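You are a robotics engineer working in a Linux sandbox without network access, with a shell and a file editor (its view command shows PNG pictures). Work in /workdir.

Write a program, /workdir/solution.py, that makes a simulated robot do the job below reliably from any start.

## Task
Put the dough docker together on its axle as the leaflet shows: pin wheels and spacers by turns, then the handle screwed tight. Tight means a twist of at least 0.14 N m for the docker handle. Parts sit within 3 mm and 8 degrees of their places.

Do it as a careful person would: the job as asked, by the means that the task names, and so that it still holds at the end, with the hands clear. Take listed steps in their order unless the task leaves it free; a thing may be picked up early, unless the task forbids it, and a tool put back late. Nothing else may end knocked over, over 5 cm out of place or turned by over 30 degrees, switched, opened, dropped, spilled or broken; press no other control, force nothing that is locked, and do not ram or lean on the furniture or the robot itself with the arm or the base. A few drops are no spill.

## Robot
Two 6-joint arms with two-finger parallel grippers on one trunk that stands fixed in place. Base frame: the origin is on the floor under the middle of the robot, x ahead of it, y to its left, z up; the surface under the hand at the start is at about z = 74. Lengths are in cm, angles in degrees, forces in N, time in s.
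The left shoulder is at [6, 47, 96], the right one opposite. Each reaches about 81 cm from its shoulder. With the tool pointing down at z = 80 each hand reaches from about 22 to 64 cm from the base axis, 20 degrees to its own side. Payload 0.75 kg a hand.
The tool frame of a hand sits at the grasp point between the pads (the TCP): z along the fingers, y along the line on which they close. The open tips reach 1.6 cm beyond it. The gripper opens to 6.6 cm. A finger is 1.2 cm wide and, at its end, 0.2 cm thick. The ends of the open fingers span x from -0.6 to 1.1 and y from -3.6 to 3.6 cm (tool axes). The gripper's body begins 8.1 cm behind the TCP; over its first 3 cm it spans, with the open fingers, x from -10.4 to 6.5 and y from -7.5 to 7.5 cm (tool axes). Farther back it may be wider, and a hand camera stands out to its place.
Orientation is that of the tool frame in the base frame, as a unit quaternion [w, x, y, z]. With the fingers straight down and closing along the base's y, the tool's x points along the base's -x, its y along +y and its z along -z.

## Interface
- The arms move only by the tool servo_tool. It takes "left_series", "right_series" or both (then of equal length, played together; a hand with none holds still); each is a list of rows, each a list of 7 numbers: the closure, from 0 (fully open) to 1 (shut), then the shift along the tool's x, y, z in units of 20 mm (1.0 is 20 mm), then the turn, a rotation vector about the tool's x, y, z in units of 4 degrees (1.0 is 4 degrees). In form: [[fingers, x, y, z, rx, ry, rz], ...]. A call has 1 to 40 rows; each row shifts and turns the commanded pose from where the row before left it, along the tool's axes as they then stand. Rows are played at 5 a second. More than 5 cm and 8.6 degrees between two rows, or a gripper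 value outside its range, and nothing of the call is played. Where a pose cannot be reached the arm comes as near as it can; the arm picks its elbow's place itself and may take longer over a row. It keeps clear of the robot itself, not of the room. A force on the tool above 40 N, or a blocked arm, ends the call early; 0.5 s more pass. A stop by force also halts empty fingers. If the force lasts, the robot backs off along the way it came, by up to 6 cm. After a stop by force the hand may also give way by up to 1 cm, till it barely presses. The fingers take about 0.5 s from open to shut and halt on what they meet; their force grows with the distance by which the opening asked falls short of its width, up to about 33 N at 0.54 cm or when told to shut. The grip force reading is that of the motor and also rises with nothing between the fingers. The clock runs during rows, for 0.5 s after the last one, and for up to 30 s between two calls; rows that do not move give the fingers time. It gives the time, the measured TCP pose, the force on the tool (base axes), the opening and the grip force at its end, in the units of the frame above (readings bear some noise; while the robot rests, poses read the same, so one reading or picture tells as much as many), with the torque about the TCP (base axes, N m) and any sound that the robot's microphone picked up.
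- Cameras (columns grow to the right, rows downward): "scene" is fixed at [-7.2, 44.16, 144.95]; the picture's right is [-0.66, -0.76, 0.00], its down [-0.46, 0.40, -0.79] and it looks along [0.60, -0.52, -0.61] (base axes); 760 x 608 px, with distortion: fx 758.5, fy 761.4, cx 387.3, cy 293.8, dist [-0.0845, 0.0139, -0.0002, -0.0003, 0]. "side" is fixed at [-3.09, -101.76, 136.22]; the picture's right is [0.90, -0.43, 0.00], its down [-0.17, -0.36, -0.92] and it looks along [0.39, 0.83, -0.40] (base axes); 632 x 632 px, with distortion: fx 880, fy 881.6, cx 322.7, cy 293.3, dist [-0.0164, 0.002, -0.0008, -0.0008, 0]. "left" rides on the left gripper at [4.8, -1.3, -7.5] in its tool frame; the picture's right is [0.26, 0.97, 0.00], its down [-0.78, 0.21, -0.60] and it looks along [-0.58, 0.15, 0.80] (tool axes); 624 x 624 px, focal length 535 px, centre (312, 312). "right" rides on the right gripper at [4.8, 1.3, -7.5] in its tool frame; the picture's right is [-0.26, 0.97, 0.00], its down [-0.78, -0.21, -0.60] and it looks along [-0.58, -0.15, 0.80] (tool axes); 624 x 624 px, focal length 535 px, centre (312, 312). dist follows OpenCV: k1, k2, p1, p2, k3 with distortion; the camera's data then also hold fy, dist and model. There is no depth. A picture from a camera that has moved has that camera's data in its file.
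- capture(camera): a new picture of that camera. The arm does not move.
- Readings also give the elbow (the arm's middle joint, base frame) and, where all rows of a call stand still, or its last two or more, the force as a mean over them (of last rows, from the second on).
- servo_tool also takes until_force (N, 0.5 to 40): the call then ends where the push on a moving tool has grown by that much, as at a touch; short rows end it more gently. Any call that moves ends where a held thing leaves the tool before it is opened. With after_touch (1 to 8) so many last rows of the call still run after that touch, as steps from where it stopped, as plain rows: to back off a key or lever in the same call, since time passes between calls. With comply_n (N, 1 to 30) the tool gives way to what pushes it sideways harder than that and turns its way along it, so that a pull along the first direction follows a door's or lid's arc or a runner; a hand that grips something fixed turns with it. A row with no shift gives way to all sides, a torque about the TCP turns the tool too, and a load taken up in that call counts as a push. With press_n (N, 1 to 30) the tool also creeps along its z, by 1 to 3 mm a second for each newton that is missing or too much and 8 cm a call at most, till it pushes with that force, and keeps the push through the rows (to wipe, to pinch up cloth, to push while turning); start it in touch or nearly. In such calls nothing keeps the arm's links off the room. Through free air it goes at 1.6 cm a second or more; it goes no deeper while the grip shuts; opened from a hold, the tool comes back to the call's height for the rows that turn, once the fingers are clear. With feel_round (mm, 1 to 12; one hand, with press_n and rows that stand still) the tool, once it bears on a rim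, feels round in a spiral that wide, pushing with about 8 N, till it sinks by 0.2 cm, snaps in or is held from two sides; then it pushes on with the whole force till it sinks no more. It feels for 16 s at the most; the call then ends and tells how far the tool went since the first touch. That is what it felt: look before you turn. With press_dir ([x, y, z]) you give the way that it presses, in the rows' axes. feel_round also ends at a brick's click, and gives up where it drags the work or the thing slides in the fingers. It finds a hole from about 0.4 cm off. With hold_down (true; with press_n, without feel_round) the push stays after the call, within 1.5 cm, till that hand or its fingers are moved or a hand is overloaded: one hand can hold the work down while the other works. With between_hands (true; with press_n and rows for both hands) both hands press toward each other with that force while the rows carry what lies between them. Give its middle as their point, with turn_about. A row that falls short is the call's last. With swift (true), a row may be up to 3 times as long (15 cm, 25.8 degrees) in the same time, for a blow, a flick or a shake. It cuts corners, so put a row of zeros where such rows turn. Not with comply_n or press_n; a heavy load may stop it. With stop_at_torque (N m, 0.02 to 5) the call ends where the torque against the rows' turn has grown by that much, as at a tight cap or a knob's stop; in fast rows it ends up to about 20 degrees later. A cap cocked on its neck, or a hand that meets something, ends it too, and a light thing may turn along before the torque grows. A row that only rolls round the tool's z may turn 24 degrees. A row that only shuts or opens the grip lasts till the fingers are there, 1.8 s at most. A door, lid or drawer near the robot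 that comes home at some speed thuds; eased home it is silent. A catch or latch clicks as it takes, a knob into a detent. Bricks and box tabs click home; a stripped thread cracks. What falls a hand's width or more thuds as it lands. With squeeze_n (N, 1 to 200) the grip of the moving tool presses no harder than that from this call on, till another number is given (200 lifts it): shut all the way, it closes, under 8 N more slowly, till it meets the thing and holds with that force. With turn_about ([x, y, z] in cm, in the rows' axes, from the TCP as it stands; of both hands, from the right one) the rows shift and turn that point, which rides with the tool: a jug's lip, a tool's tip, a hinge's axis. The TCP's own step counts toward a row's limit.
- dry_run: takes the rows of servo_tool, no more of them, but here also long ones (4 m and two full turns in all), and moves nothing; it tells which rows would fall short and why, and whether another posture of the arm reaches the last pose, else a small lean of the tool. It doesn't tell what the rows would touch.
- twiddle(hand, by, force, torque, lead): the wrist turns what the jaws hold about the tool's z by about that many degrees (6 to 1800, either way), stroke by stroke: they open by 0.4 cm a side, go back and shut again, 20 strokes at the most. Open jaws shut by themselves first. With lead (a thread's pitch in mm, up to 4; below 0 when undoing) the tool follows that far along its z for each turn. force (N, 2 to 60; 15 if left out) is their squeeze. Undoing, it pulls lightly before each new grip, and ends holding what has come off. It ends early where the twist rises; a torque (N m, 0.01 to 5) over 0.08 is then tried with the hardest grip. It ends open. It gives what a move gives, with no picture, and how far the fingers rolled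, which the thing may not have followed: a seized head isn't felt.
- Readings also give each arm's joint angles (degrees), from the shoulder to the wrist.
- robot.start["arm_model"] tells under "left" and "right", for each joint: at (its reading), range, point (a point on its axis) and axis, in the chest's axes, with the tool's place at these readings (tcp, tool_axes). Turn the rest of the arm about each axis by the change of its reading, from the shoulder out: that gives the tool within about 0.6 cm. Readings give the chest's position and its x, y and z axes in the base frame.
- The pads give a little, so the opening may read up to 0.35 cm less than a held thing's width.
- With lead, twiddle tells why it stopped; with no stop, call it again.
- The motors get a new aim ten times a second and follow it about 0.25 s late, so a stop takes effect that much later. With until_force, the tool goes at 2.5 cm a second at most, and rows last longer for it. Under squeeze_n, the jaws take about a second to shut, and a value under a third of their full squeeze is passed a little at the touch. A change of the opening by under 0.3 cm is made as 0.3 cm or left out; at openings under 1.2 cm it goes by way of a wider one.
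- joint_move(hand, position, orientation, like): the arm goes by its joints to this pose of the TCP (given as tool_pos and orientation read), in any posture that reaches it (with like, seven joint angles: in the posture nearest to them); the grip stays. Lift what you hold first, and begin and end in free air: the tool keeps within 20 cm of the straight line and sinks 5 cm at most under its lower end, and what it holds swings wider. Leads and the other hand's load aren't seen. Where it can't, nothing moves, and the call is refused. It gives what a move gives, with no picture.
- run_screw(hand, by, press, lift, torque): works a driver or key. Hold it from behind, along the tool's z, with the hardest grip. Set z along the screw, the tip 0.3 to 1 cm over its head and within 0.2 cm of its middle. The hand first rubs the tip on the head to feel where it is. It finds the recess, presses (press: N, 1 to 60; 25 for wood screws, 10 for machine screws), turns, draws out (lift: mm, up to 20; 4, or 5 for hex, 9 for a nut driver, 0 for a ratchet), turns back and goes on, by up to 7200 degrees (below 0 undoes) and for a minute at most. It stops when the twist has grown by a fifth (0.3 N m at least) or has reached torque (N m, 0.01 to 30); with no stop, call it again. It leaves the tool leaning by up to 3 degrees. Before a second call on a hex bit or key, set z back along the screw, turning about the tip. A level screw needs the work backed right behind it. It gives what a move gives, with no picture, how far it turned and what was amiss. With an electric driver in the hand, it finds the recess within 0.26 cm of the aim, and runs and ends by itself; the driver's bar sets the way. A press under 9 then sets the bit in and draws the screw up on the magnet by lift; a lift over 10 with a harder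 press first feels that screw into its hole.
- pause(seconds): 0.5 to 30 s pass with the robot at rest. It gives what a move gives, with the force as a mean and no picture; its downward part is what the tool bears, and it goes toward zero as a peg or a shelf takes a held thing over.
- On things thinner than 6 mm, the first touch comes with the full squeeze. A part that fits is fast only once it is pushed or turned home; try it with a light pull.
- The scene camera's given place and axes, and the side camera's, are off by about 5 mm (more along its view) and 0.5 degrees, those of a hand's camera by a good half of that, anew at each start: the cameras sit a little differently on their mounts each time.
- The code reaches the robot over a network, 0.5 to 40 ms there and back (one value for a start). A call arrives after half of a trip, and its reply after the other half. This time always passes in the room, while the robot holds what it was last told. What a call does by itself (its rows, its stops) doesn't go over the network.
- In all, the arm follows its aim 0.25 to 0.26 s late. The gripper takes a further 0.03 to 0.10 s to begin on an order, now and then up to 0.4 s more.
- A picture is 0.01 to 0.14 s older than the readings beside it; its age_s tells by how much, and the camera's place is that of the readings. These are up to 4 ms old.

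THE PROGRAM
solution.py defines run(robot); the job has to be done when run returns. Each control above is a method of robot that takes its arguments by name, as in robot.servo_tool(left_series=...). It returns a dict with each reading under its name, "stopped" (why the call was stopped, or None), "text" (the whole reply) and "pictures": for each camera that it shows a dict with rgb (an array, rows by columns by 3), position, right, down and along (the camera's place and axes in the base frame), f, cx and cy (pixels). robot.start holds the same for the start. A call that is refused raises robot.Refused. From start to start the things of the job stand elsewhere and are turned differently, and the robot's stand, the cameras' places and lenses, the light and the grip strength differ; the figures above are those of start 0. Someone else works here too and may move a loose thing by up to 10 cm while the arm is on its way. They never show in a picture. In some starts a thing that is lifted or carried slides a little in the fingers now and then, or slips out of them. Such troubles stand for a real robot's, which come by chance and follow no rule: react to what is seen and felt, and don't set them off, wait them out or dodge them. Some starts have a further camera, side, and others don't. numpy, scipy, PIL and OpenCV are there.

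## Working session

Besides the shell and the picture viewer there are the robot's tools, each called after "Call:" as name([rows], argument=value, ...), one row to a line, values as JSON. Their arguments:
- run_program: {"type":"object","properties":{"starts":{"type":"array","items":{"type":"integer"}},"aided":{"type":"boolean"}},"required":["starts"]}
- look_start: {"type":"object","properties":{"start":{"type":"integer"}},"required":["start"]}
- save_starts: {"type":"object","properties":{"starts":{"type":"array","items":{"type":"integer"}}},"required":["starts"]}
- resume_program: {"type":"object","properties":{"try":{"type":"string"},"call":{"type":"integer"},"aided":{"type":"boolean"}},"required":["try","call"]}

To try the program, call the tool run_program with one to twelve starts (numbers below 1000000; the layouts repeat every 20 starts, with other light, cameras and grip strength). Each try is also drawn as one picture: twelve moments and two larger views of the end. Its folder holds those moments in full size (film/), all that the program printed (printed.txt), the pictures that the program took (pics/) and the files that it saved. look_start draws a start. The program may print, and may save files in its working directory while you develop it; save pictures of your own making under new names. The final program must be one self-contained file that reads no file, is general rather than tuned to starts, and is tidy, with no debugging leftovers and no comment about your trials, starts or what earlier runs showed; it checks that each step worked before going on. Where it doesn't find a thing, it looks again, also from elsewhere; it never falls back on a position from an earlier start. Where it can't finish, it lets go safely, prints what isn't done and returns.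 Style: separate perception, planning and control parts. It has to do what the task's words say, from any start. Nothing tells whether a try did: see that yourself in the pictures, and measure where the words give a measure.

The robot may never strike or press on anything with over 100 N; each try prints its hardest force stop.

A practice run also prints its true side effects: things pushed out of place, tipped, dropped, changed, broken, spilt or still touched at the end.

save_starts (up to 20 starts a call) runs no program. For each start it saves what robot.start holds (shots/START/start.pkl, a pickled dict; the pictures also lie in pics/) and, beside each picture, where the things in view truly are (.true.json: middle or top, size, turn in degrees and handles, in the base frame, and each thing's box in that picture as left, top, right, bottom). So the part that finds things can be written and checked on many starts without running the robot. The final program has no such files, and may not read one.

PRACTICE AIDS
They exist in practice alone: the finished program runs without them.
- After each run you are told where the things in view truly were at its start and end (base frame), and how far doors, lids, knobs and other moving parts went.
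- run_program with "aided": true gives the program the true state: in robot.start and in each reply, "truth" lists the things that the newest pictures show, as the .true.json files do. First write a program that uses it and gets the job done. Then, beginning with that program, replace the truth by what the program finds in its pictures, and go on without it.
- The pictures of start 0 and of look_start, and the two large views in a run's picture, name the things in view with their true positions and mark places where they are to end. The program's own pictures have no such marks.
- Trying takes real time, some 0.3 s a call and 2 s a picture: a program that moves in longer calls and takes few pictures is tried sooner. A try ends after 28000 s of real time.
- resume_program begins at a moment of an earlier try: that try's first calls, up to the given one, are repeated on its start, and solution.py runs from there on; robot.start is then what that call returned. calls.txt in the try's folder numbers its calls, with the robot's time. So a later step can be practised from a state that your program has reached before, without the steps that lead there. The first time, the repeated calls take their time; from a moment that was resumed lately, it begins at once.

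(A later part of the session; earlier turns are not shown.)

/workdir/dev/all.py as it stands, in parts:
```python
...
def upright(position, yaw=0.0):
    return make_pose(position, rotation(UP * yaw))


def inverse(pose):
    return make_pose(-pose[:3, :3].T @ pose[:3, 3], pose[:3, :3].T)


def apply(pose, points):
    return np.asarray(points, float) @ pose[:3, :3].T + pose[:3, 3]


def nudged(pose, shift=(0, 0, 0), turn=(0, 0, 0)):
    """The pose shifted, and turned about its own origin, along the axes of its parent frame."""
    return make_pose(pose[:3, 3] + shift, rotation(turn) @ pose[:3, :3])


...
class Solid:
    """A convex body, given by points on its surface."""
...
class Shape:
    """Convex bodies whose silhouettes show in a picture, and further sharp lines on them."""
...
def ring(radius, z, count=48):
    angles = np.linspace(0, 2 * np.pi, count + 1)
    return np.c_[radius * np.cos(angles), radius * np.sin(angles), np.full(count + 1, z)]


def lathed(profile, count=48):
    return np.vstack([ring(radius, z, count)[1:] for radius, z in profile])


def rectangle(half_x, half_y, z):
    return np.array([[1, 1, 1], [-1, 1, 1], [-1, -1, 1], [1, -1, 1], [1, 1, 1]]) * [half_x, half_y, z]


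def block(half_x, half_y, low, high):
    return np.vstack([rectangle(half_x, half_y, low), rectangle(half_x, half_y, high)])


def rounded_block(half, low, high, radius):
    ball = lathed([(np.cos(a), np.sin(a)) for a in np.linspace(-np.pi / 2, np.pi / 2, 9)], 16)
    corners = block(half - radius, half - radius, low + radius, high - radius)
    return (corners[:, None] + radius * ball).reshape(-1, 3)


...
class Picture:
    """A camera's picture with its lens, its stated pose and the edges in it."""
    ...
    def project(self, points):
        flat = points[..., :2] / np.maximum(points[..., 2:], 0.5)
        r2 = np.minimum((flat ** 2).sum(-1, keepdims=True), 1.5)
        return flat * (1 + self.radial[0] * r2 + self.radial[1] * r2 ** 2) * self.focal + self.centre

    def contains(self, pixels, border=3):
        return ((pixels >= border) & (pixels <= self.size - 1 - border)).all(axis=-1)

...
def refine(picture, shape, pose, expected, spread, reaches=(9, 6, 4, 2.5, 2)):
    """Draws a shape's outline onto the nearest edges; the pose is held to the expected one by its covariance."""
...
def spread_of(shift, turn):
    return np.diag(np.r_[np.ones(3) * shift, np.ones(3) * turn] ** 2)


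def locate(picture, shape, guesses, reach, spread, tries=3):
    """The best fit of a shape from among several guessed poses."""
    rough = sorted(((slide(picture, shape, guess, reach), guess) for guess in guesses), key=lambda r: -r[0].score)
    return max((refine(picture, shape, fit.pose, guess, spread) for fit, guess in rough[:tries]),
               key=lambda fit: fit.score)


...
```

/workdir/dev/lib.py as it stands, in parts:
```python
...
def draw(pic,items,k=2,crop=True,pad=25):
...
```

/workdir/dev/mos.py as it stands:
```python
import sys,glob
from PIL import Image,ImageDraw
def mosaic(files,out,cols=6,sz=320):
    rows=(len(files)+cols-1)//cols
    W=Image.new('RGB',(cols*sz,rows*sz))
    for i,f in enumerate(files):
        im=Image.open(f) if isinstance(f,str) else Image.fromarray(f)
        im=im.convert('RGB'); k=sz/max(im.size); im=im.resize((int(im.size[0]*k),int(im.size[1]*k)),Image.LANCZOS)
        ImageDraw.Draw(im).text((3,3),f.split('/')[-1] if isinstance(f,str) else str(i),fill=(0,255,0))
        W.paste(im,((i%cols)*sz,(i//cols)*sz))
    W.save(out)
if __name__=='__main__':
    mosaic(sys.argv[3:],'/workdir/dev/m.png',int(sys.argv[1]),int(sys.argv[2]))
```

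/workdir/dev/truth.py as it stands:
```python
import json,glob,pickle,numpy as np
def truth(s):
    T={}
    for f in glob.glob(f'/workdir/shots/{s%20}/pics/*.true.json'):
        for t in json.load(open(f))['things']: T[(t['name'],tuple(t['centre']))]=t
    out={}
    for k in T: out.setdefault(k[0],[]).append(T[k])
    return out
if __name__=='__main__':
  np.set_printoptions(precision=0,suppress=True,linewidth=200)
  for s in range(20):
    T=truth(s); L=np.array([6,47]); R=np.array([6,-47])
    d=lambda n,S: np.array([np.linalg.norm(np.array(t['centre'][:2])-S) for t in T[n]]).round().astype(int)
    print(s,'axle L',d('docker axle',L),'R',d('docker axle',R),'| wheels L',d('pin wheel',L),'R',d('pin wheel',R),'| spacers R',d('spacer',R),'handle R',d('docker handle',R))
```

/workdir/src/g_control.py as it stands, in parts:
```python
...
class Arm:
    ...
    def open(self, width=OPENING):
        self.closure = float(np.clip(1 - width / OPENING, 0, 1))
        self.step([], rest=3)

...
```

View /workdir/dev/m.png

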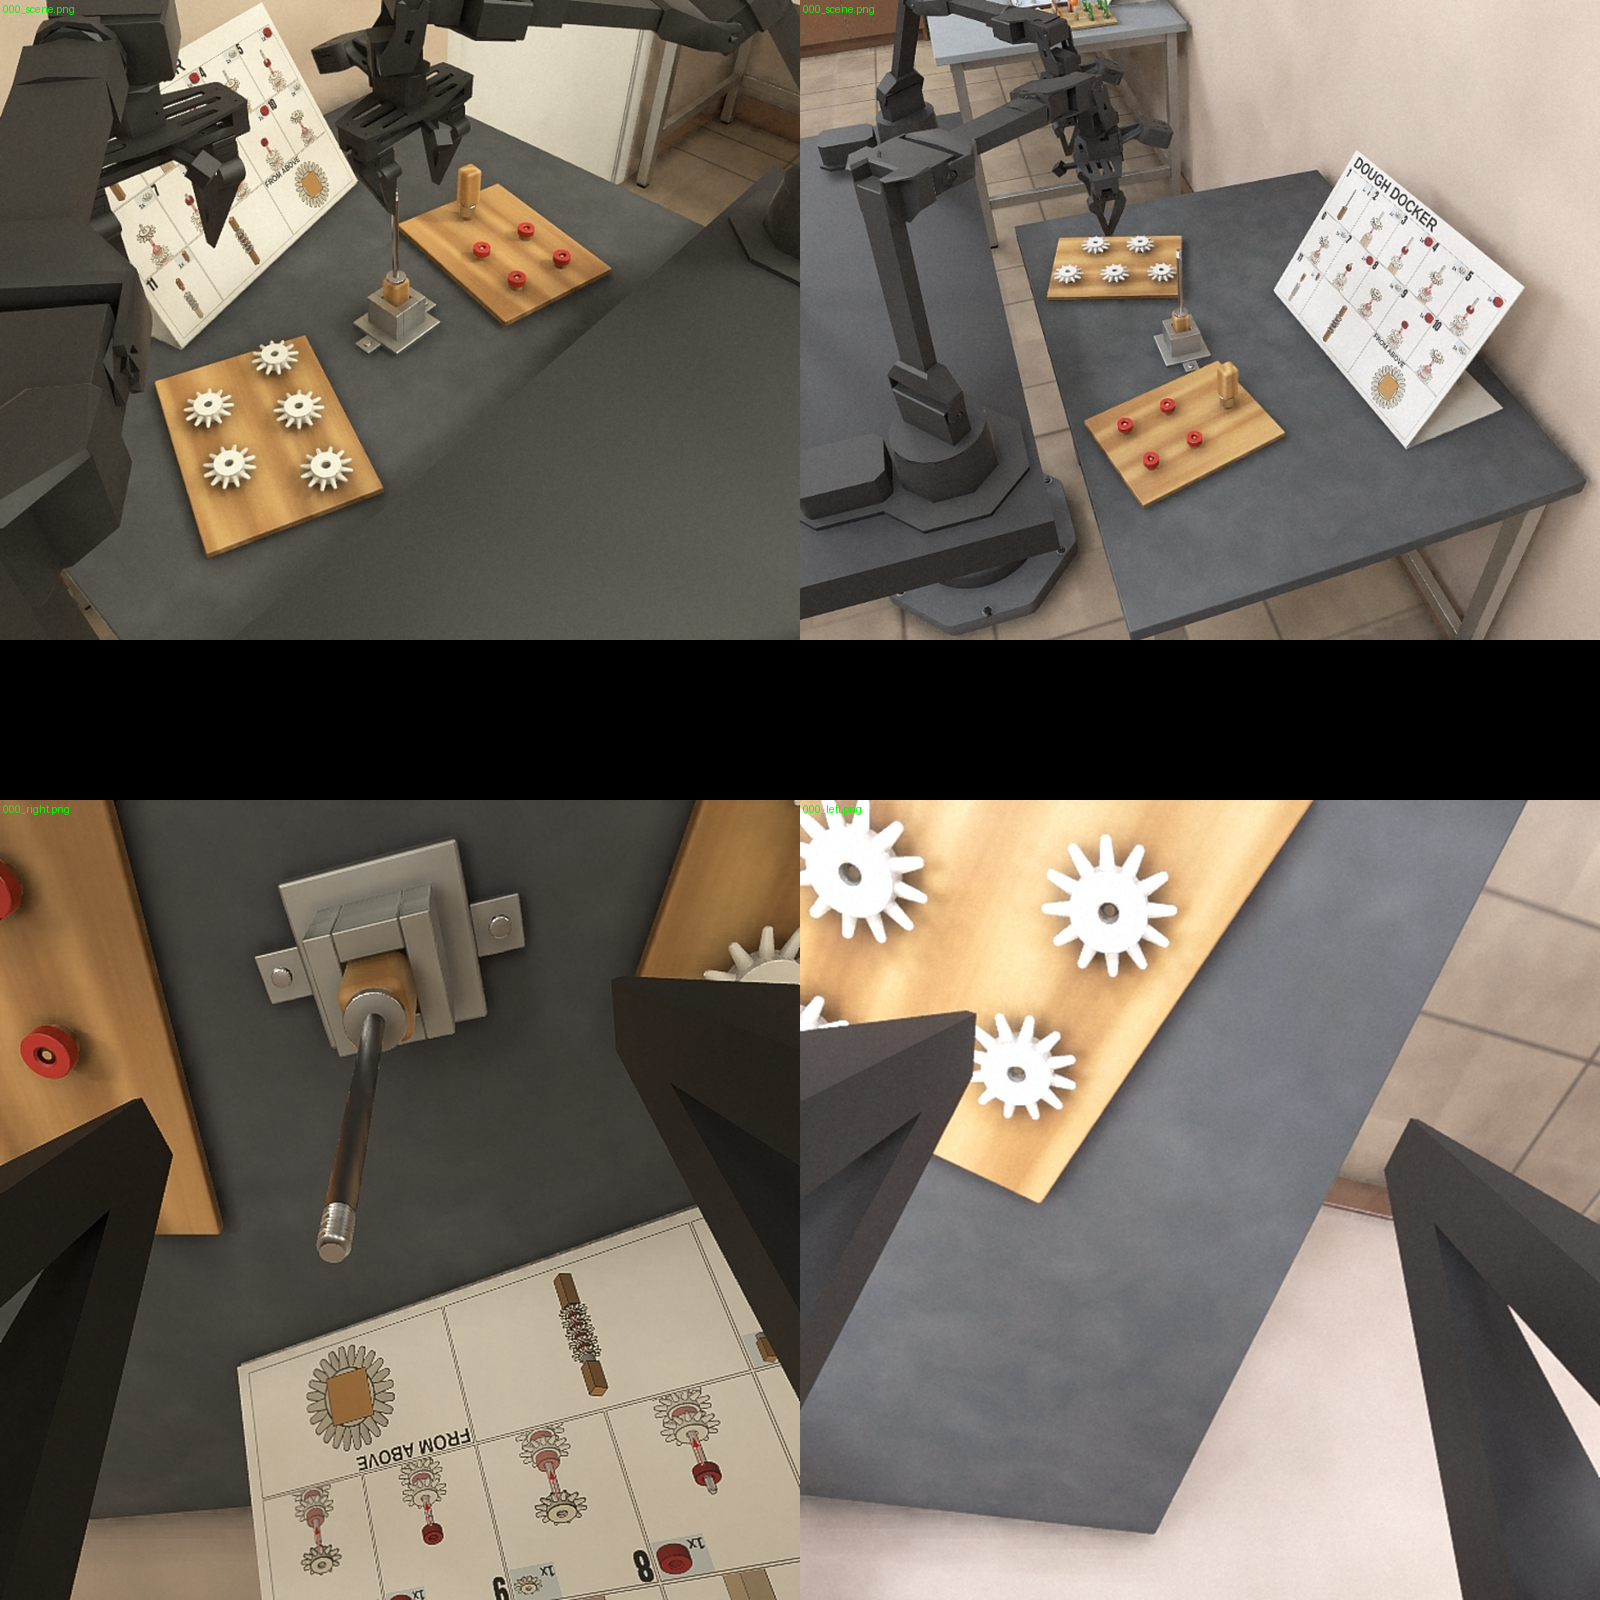

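```bash
cd /workdir/dev && cat > s1.py <<'E'
from lib import *
names={}
for s in range(20):
    for k,v in truth(s).items(): names.setdefault(k,[]).append(v[0])
for k,v in names.items(): print(k,len(v),{a:b for a,b in v[0].items() if a not in('box','name')})
import glob
ims=[]
for s in range(20):
    st=pickle.load(open(f'../shots/{s}/start.pkl','rb')); A=np.array(truth(s)['docker axle'][0]['centre']); A[2]=77
    for c,d in st['pictures'].items():
        p=Picture(d); q=apply(inverse(p.stated),A); u=p.project(q); r=int(7*p.focal[0]/q[2])
        if q[2]>5 and p.contains(u,r) and (c!='side') and (c!='scene' or s%3==0): ims.append(p.rgb[int(u[1])-r:int(u[1])+r,int(u[0])-r:int(u[0])+r].astype(np.uint8)); print(len(ims)-1,s,c,end=' | ')
mosaic(ims[:12],'m.png',4,330)
E
python3 s1.py
```

```text
pin wheel 20 {'centre': [38.5, 14.0, 76.7], 'size': [5.6, 5.6, 1.4], 'yaw': -96.0, 'tilt': 0, 'foot_top_z': [76.0, 77.4]}
spacer 20 {'centre': [48.1, -23.4, 76.5], 'size': [2.4, 2.4, 1.0], 'yaw': -10.0, 'tilt': 0, 'foot_top_z': [76.0, 77.0]}
docker handle 20 {'centre': [63.1, -30.2, 79.8], 'size': [2.6, 2.6, 7.6], 'yaw': -100.0, 'tilt': 0, 'foot_top_z': [76.0, 83.6]}
docker axle 20 {'centre': [50.5, -5.5, 84.9], 'size': [2.6, 2.6, 20.2], 'yaw': -90.0, 'tilt': 0, 'foot_top_z': [74.8, 95.0]}
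peg board 20 {'centre': [47.8, 17.8, 75.4], 'size': [19.0, 25.0, 2.8], 'yaw': -96.0, 'tilt': 0, 'foot_top_z': [74.0, 76.8]}
docker leaflet 7 {'centre': [65.3, -13.6, 87.3], 'size': [42.0, 19.3, 26.5], 'yaw': -101.0, 'tilt': 0, 'foot_top_z': [74.0, 100.5]}
0 0 scene | 1 0 right | 2 1 right | 3 2 right | 4 3 scene | 5 3 right | 6 4 right | 7 6 scene | 8 6 right | 9 7 right | 10 9 scene | 11 9 right | 12 10 right | 13 11 right | 14 12 scene | 15 12 right | 16 13 right | 17 14 right | 18 15 scene | 19 15 right | 20 16 right | 21 17 right | 22 18 scene | 23 18 right | 24 19 right | 
```

View /workdir/dev/m.png

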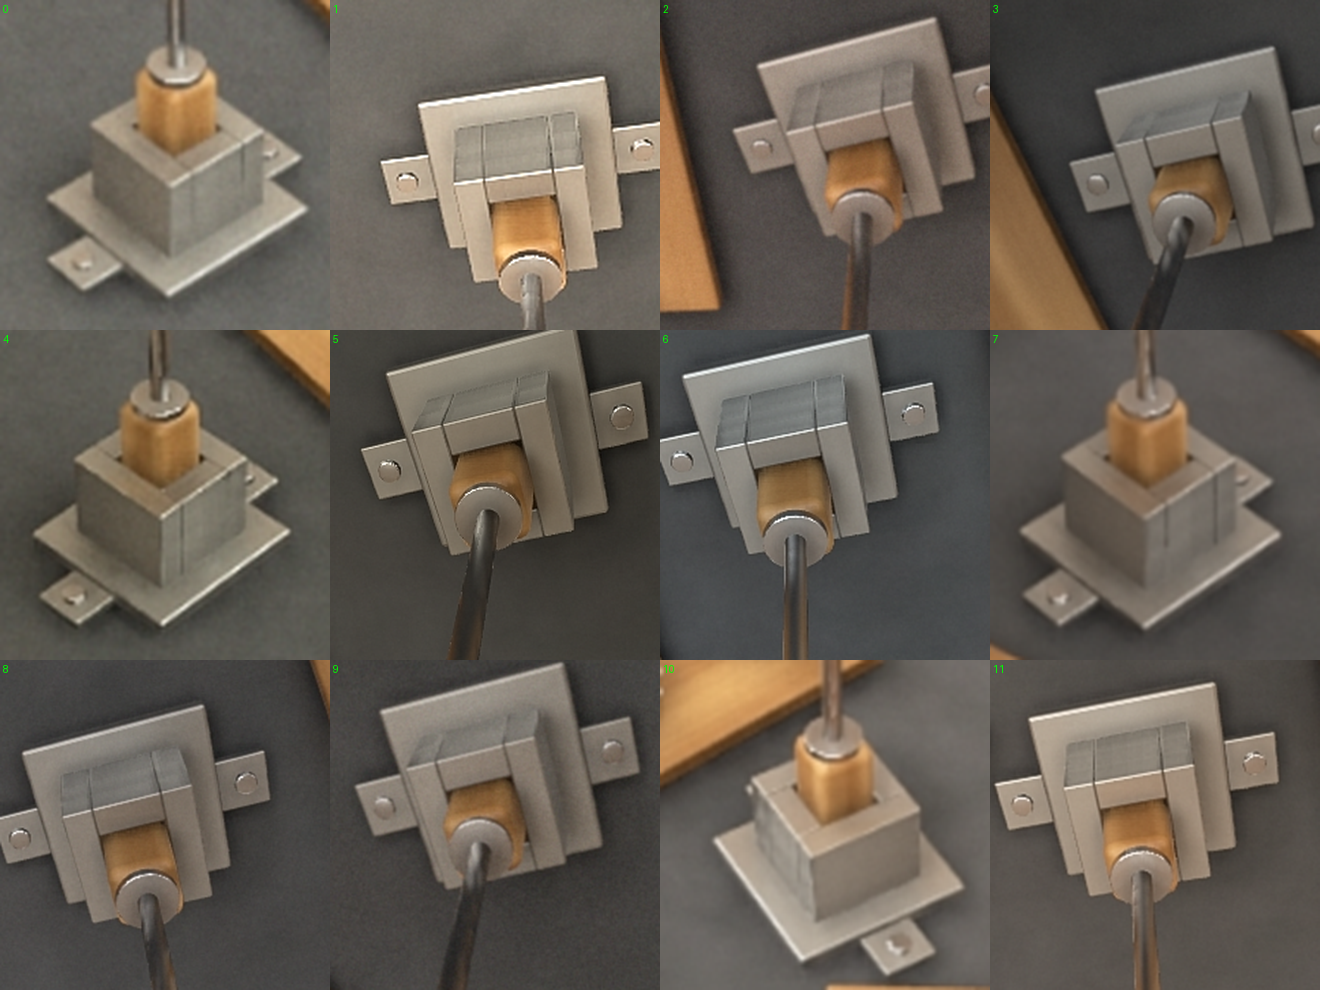

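```bash
cd /workdir/dev && cat > s2.py <<'E'
from lib import *
def shape(plate=3.9,pt=.8,sock=2.37,st=4.8,tw=1.2,tl=6.3,tt=.4):
    ax=[Solid(lathed([(0.4, 8.4), (0.4, 21-1.3), (0.385, 20.8), (0.31, 21)], 32)),Solid(lathed([(1.2,8.0),(1.2,8.4)])),Solid(rounded_block(1.3,4,8.0,.45))]
    return Shape([Solid(block(plate,plate,0,pt)),Solid(block(sock,sock,pt,st)),Solid(block(tw,tl,0,tt))]+ax,(rectangle(plate,plate,pt),rectangle(sock,sock,st),ring(1.2,8.4)))
D=[]
sh=shape()
for s in range(20):
    st=pickle.load(open(f'../shots/{s}/start.pkl','rb')); A=np.array(truth(s)['docker axle'][0]['centre']); A[2]=74
    for c,d in st['pictures'].items():
        p=Picture(d); G=inverse(p.stated)@upright(A); q=G[:3,3]
        if c in('right','scene') and q[2]>5 and p.contains(p.project(q),40) and s%2==(c=='scene'):
            f=locate(p,sh,[nudged(G,q*k) for k in(-.06,-.03,0,.03,.06)],60 if c=='right' else 20,spread_of(1,3 if c=='right' else .5)); D.append([p,f.pose,G,c]); print(s,c,'%.2f'%f.score,end=' | ')
P=dict(plate=3.9,pt=.8,sock=2.37,st=4.8,tw=1.2,tl=6.3,tt=.4)
def ev(P,keep=False):
    sh=shape(**P); S=[]
    for d in D:
        f=refine(d[0],sh,d[1],d[2],spread_of(1,3 if d[3]=='right' else .5),(4,2.5)); S.append(f.score)
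        if keep: d[1]=f.pose
    return np.mean(S)
for step in(.2,.1,.05,.025):
    for k in P:
        r=[(ev({**P,k:P[k]+j*step}),j) for j in(-2,-1,0,1,2)]; P[k]=round(P[k]+max(r)[1]*step,3)
    print(P,ev(P,True))
sh=shape(**P); mosaic([draw(d[0],[(sh,d[1])],3) for d in D[:6]],'m.png',3,500)
E
time python3 s2.py
```

```text
0 right 0.60 | 1 scene 0.70 | 2 right 0.48 | 3 scene 0.51 | 4 right 0.59 | 5 scene 0.59 | 6 right 0.44 | 7 scene 0.62 | 8 right 0.48 | 9 scene 0.60 | 10 right 0.53 | 11 scene 0.63 | 12 right 0.52 | 13 scene 0.59 | 14 right 0.61 | 15 scene 0.65 | 16 right 0.51 | 17 scene 0.62 | 18 right 0.55 | 19 scene 0.54 | Traceback (most recent call last):
  File "/workdir/dev/s2.py", line 22, in <module>
    r=[(ev({**P,k:P[k]+j*step}),j) for j in(-2,-1,0,1,2)]; P[k]=round(P[k]+max(r)[1]*step,3)
        ~~^^^^^^^^^^^^^^^^^^^^^
  File "/workdir/dev/s2.py", line 15, in ev
    sh=shape(**P); S=[]
  File "/workdir/dev/s2.py", line 4, in shape
    return Shape([Solid(block(plate,plate,0,pt)),Solid(block(sock,sock,pt,st)),Solid(block(tw,tl,0,tt))]+ax,(rectangle(plate,plate,pt),rectangle(sock,sock,st),ring(1.2,8.4)))
                                                                               ~~~~~^^^^^^^^^^^^^^^^^^^
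  File "/workdir/dev/all.py", line 165, in __init__
    hull = ConvexHull(points)
  File "scipy/spatial/_qhull.pyx", line 2492, in scipy.spatial._qhull.ConvexHull.__init__
  File "scipy/spatial/_qhull.pyx", line 356, in scipy.spatial._qhull._Qhull.__init__
scipy.spatial._qhull.QhullError: QH6154 Qhull precision error: Initial simplex is flat (facet 1 is coplanar with the interior point)

While executing:  | qhull i Qt
Options selected for Qhull 2020.2.r 2020/08/31:
  run-id 1397073501  incidence  Qtriangulate  _pre-merge  _zero-centrum
  _max-width 12  Error-roundoff 6.3e-15  _one-merge 4.4e-14
  _near-inside 2.2e-13  Visible-distance 1.3e-14  U-max-coplanar 1.3e-14
  Width-outside 2.5e-14  _wide-facet 7.5e-14  _maxoutside 5e-14

The input to qhull appears to be less than 3 dimensional, or a
computation has overflowed.

Qhull could not construct a clearly convex simplex from points:
- p3(v4):   1.2  -6.1     0
- p2(v3):  -1.2  -6.1     0
- p0(v2):   1.2   6.1     0
- p1(v1):  -1.2   6.1     0

The center point is coplanar with a facet, or a vertex is coplanar
with a neighboring facet.  The maximum round off error for
computing distances is 6.3e-15.  The center point, facets and distances
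to the center point are as follows:

center point        0        0        0

facet p2 p0 p1 distance=    0
facet p3 p0 p1 distance=    0
facet p3 p2 p1 distance=    0
facet p3 p2 p0 distance=    0

These points either have a maximum or minimum x-coordinate, or
they maximize the determinant for k coordinates.  Trial points
are first selected from points that maximize a coordinate.

The min and max coordinates for each dimension are:
  0:      -1.2       1.2  difference=  2.4
  1:      -6.1       6.1  difference= 12.2
  2:         0         0  difference=    0

If the input should be full dimensional, you have several options that
may determine an initial simplex:
  - use 'QJ'  to joggle the input and make it full dimensional
  - use 'QbB' to scale the points to the unit cube
  - use 'QR0' to randomly rotate the input for different maximum points
  - use 'Qs'  to search all points for the initial simplex
  - use 'En'  to specify a maximum roundoff error less than 6.3e-15.
  - trace execution with 'T3' to see the determinant for each point.

If the input is lower dimensional:
  - use 'QJ' to joggle the input and make it full dimensional
  - use 'Qbk:0Bk:0' to delete coordinate k from the input.  You should
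    pick the coordinate with the least range.  The hull will have the
    correct topology.
  - determine the flat containing the points, rotate the points
    into a coordinate plane, and delete the other coordinates.
  - add one or more points to make the input full dimensional.


real	0m10.254s
user	0m10.251s
sys	0m0.292s
```

View /workdir/dev/m.png

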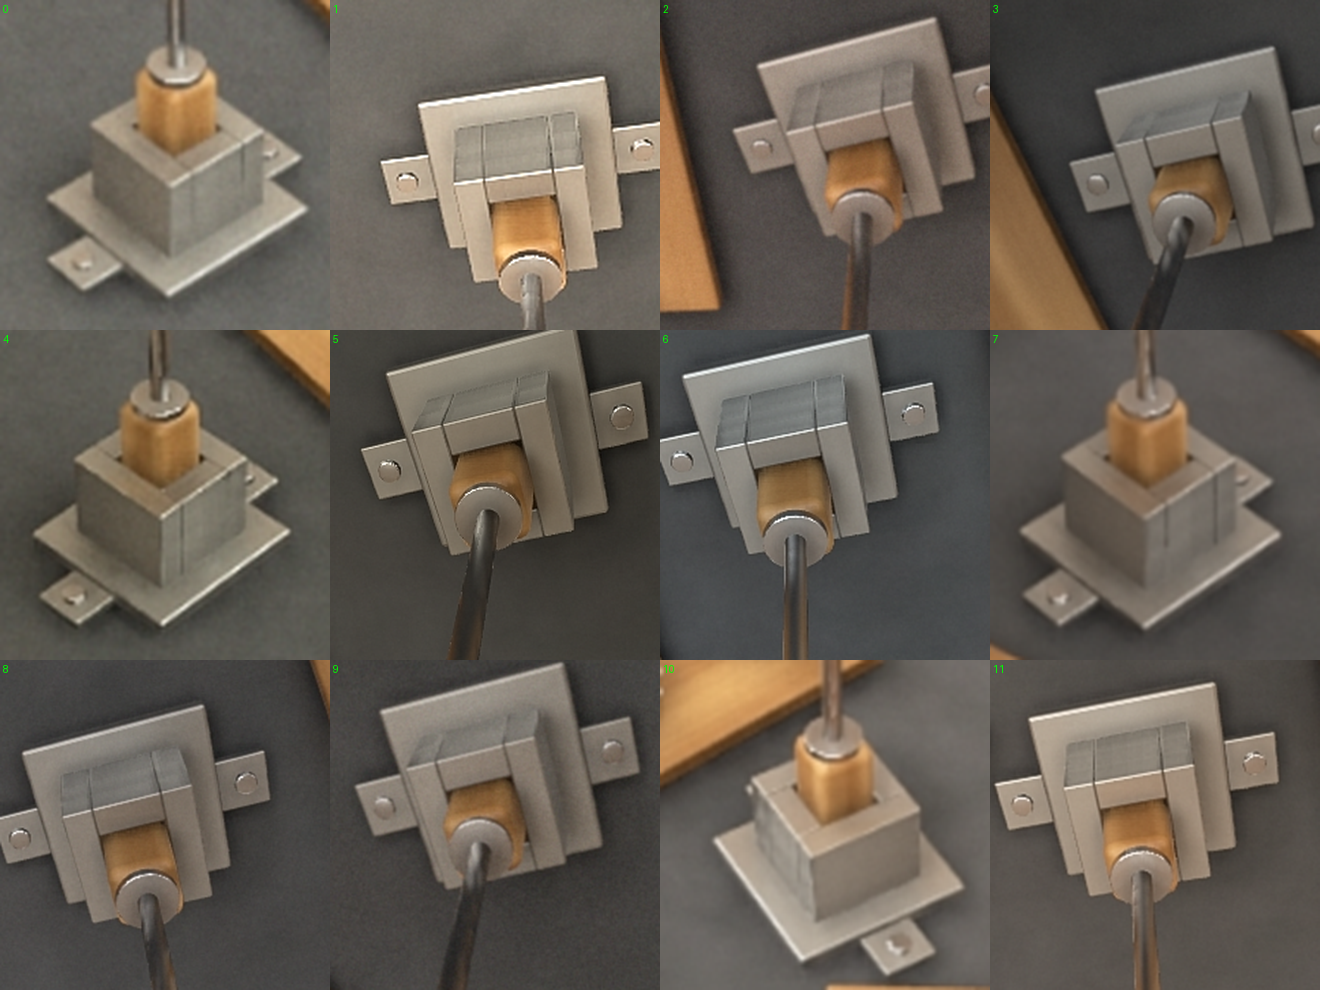

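```bash
cd /workdir/dev && sed -i 's/Solid(block(tw,tl,0,tt))/Solid(block(tw,tl,0,max(tt,.05)))/; s/D\[:6\]\],.m.png.,3,500/D[:4]],"m.png",4,380/' s2.py && python3 s2.py 2>&1 | tail -4 | cut -c1-200 | sed 's/.*| //'
```

```text
13
{'plate': 3.9, 'pt': 0.6, 'sock': 2.57, 'st': 4.9, 'tw': 1.1, 'tl': 6.1, 'tt': 0.5} 0.7194288790225982
{'plate': 3.95, 'pt': 0.55, 'sock': 2.57, 'st': 4.85, 'tw': 1.1, 'tl': 6.15, 'tt': 0.45} 0.7343660950660705
{'plate': 3.95, 'pt': 0.525, 'sock': 2.57, 'st': 4.85, 'tw': 1.125, 'tl': 6.15, 'tt': 0.4} 0.7386201679706573
```

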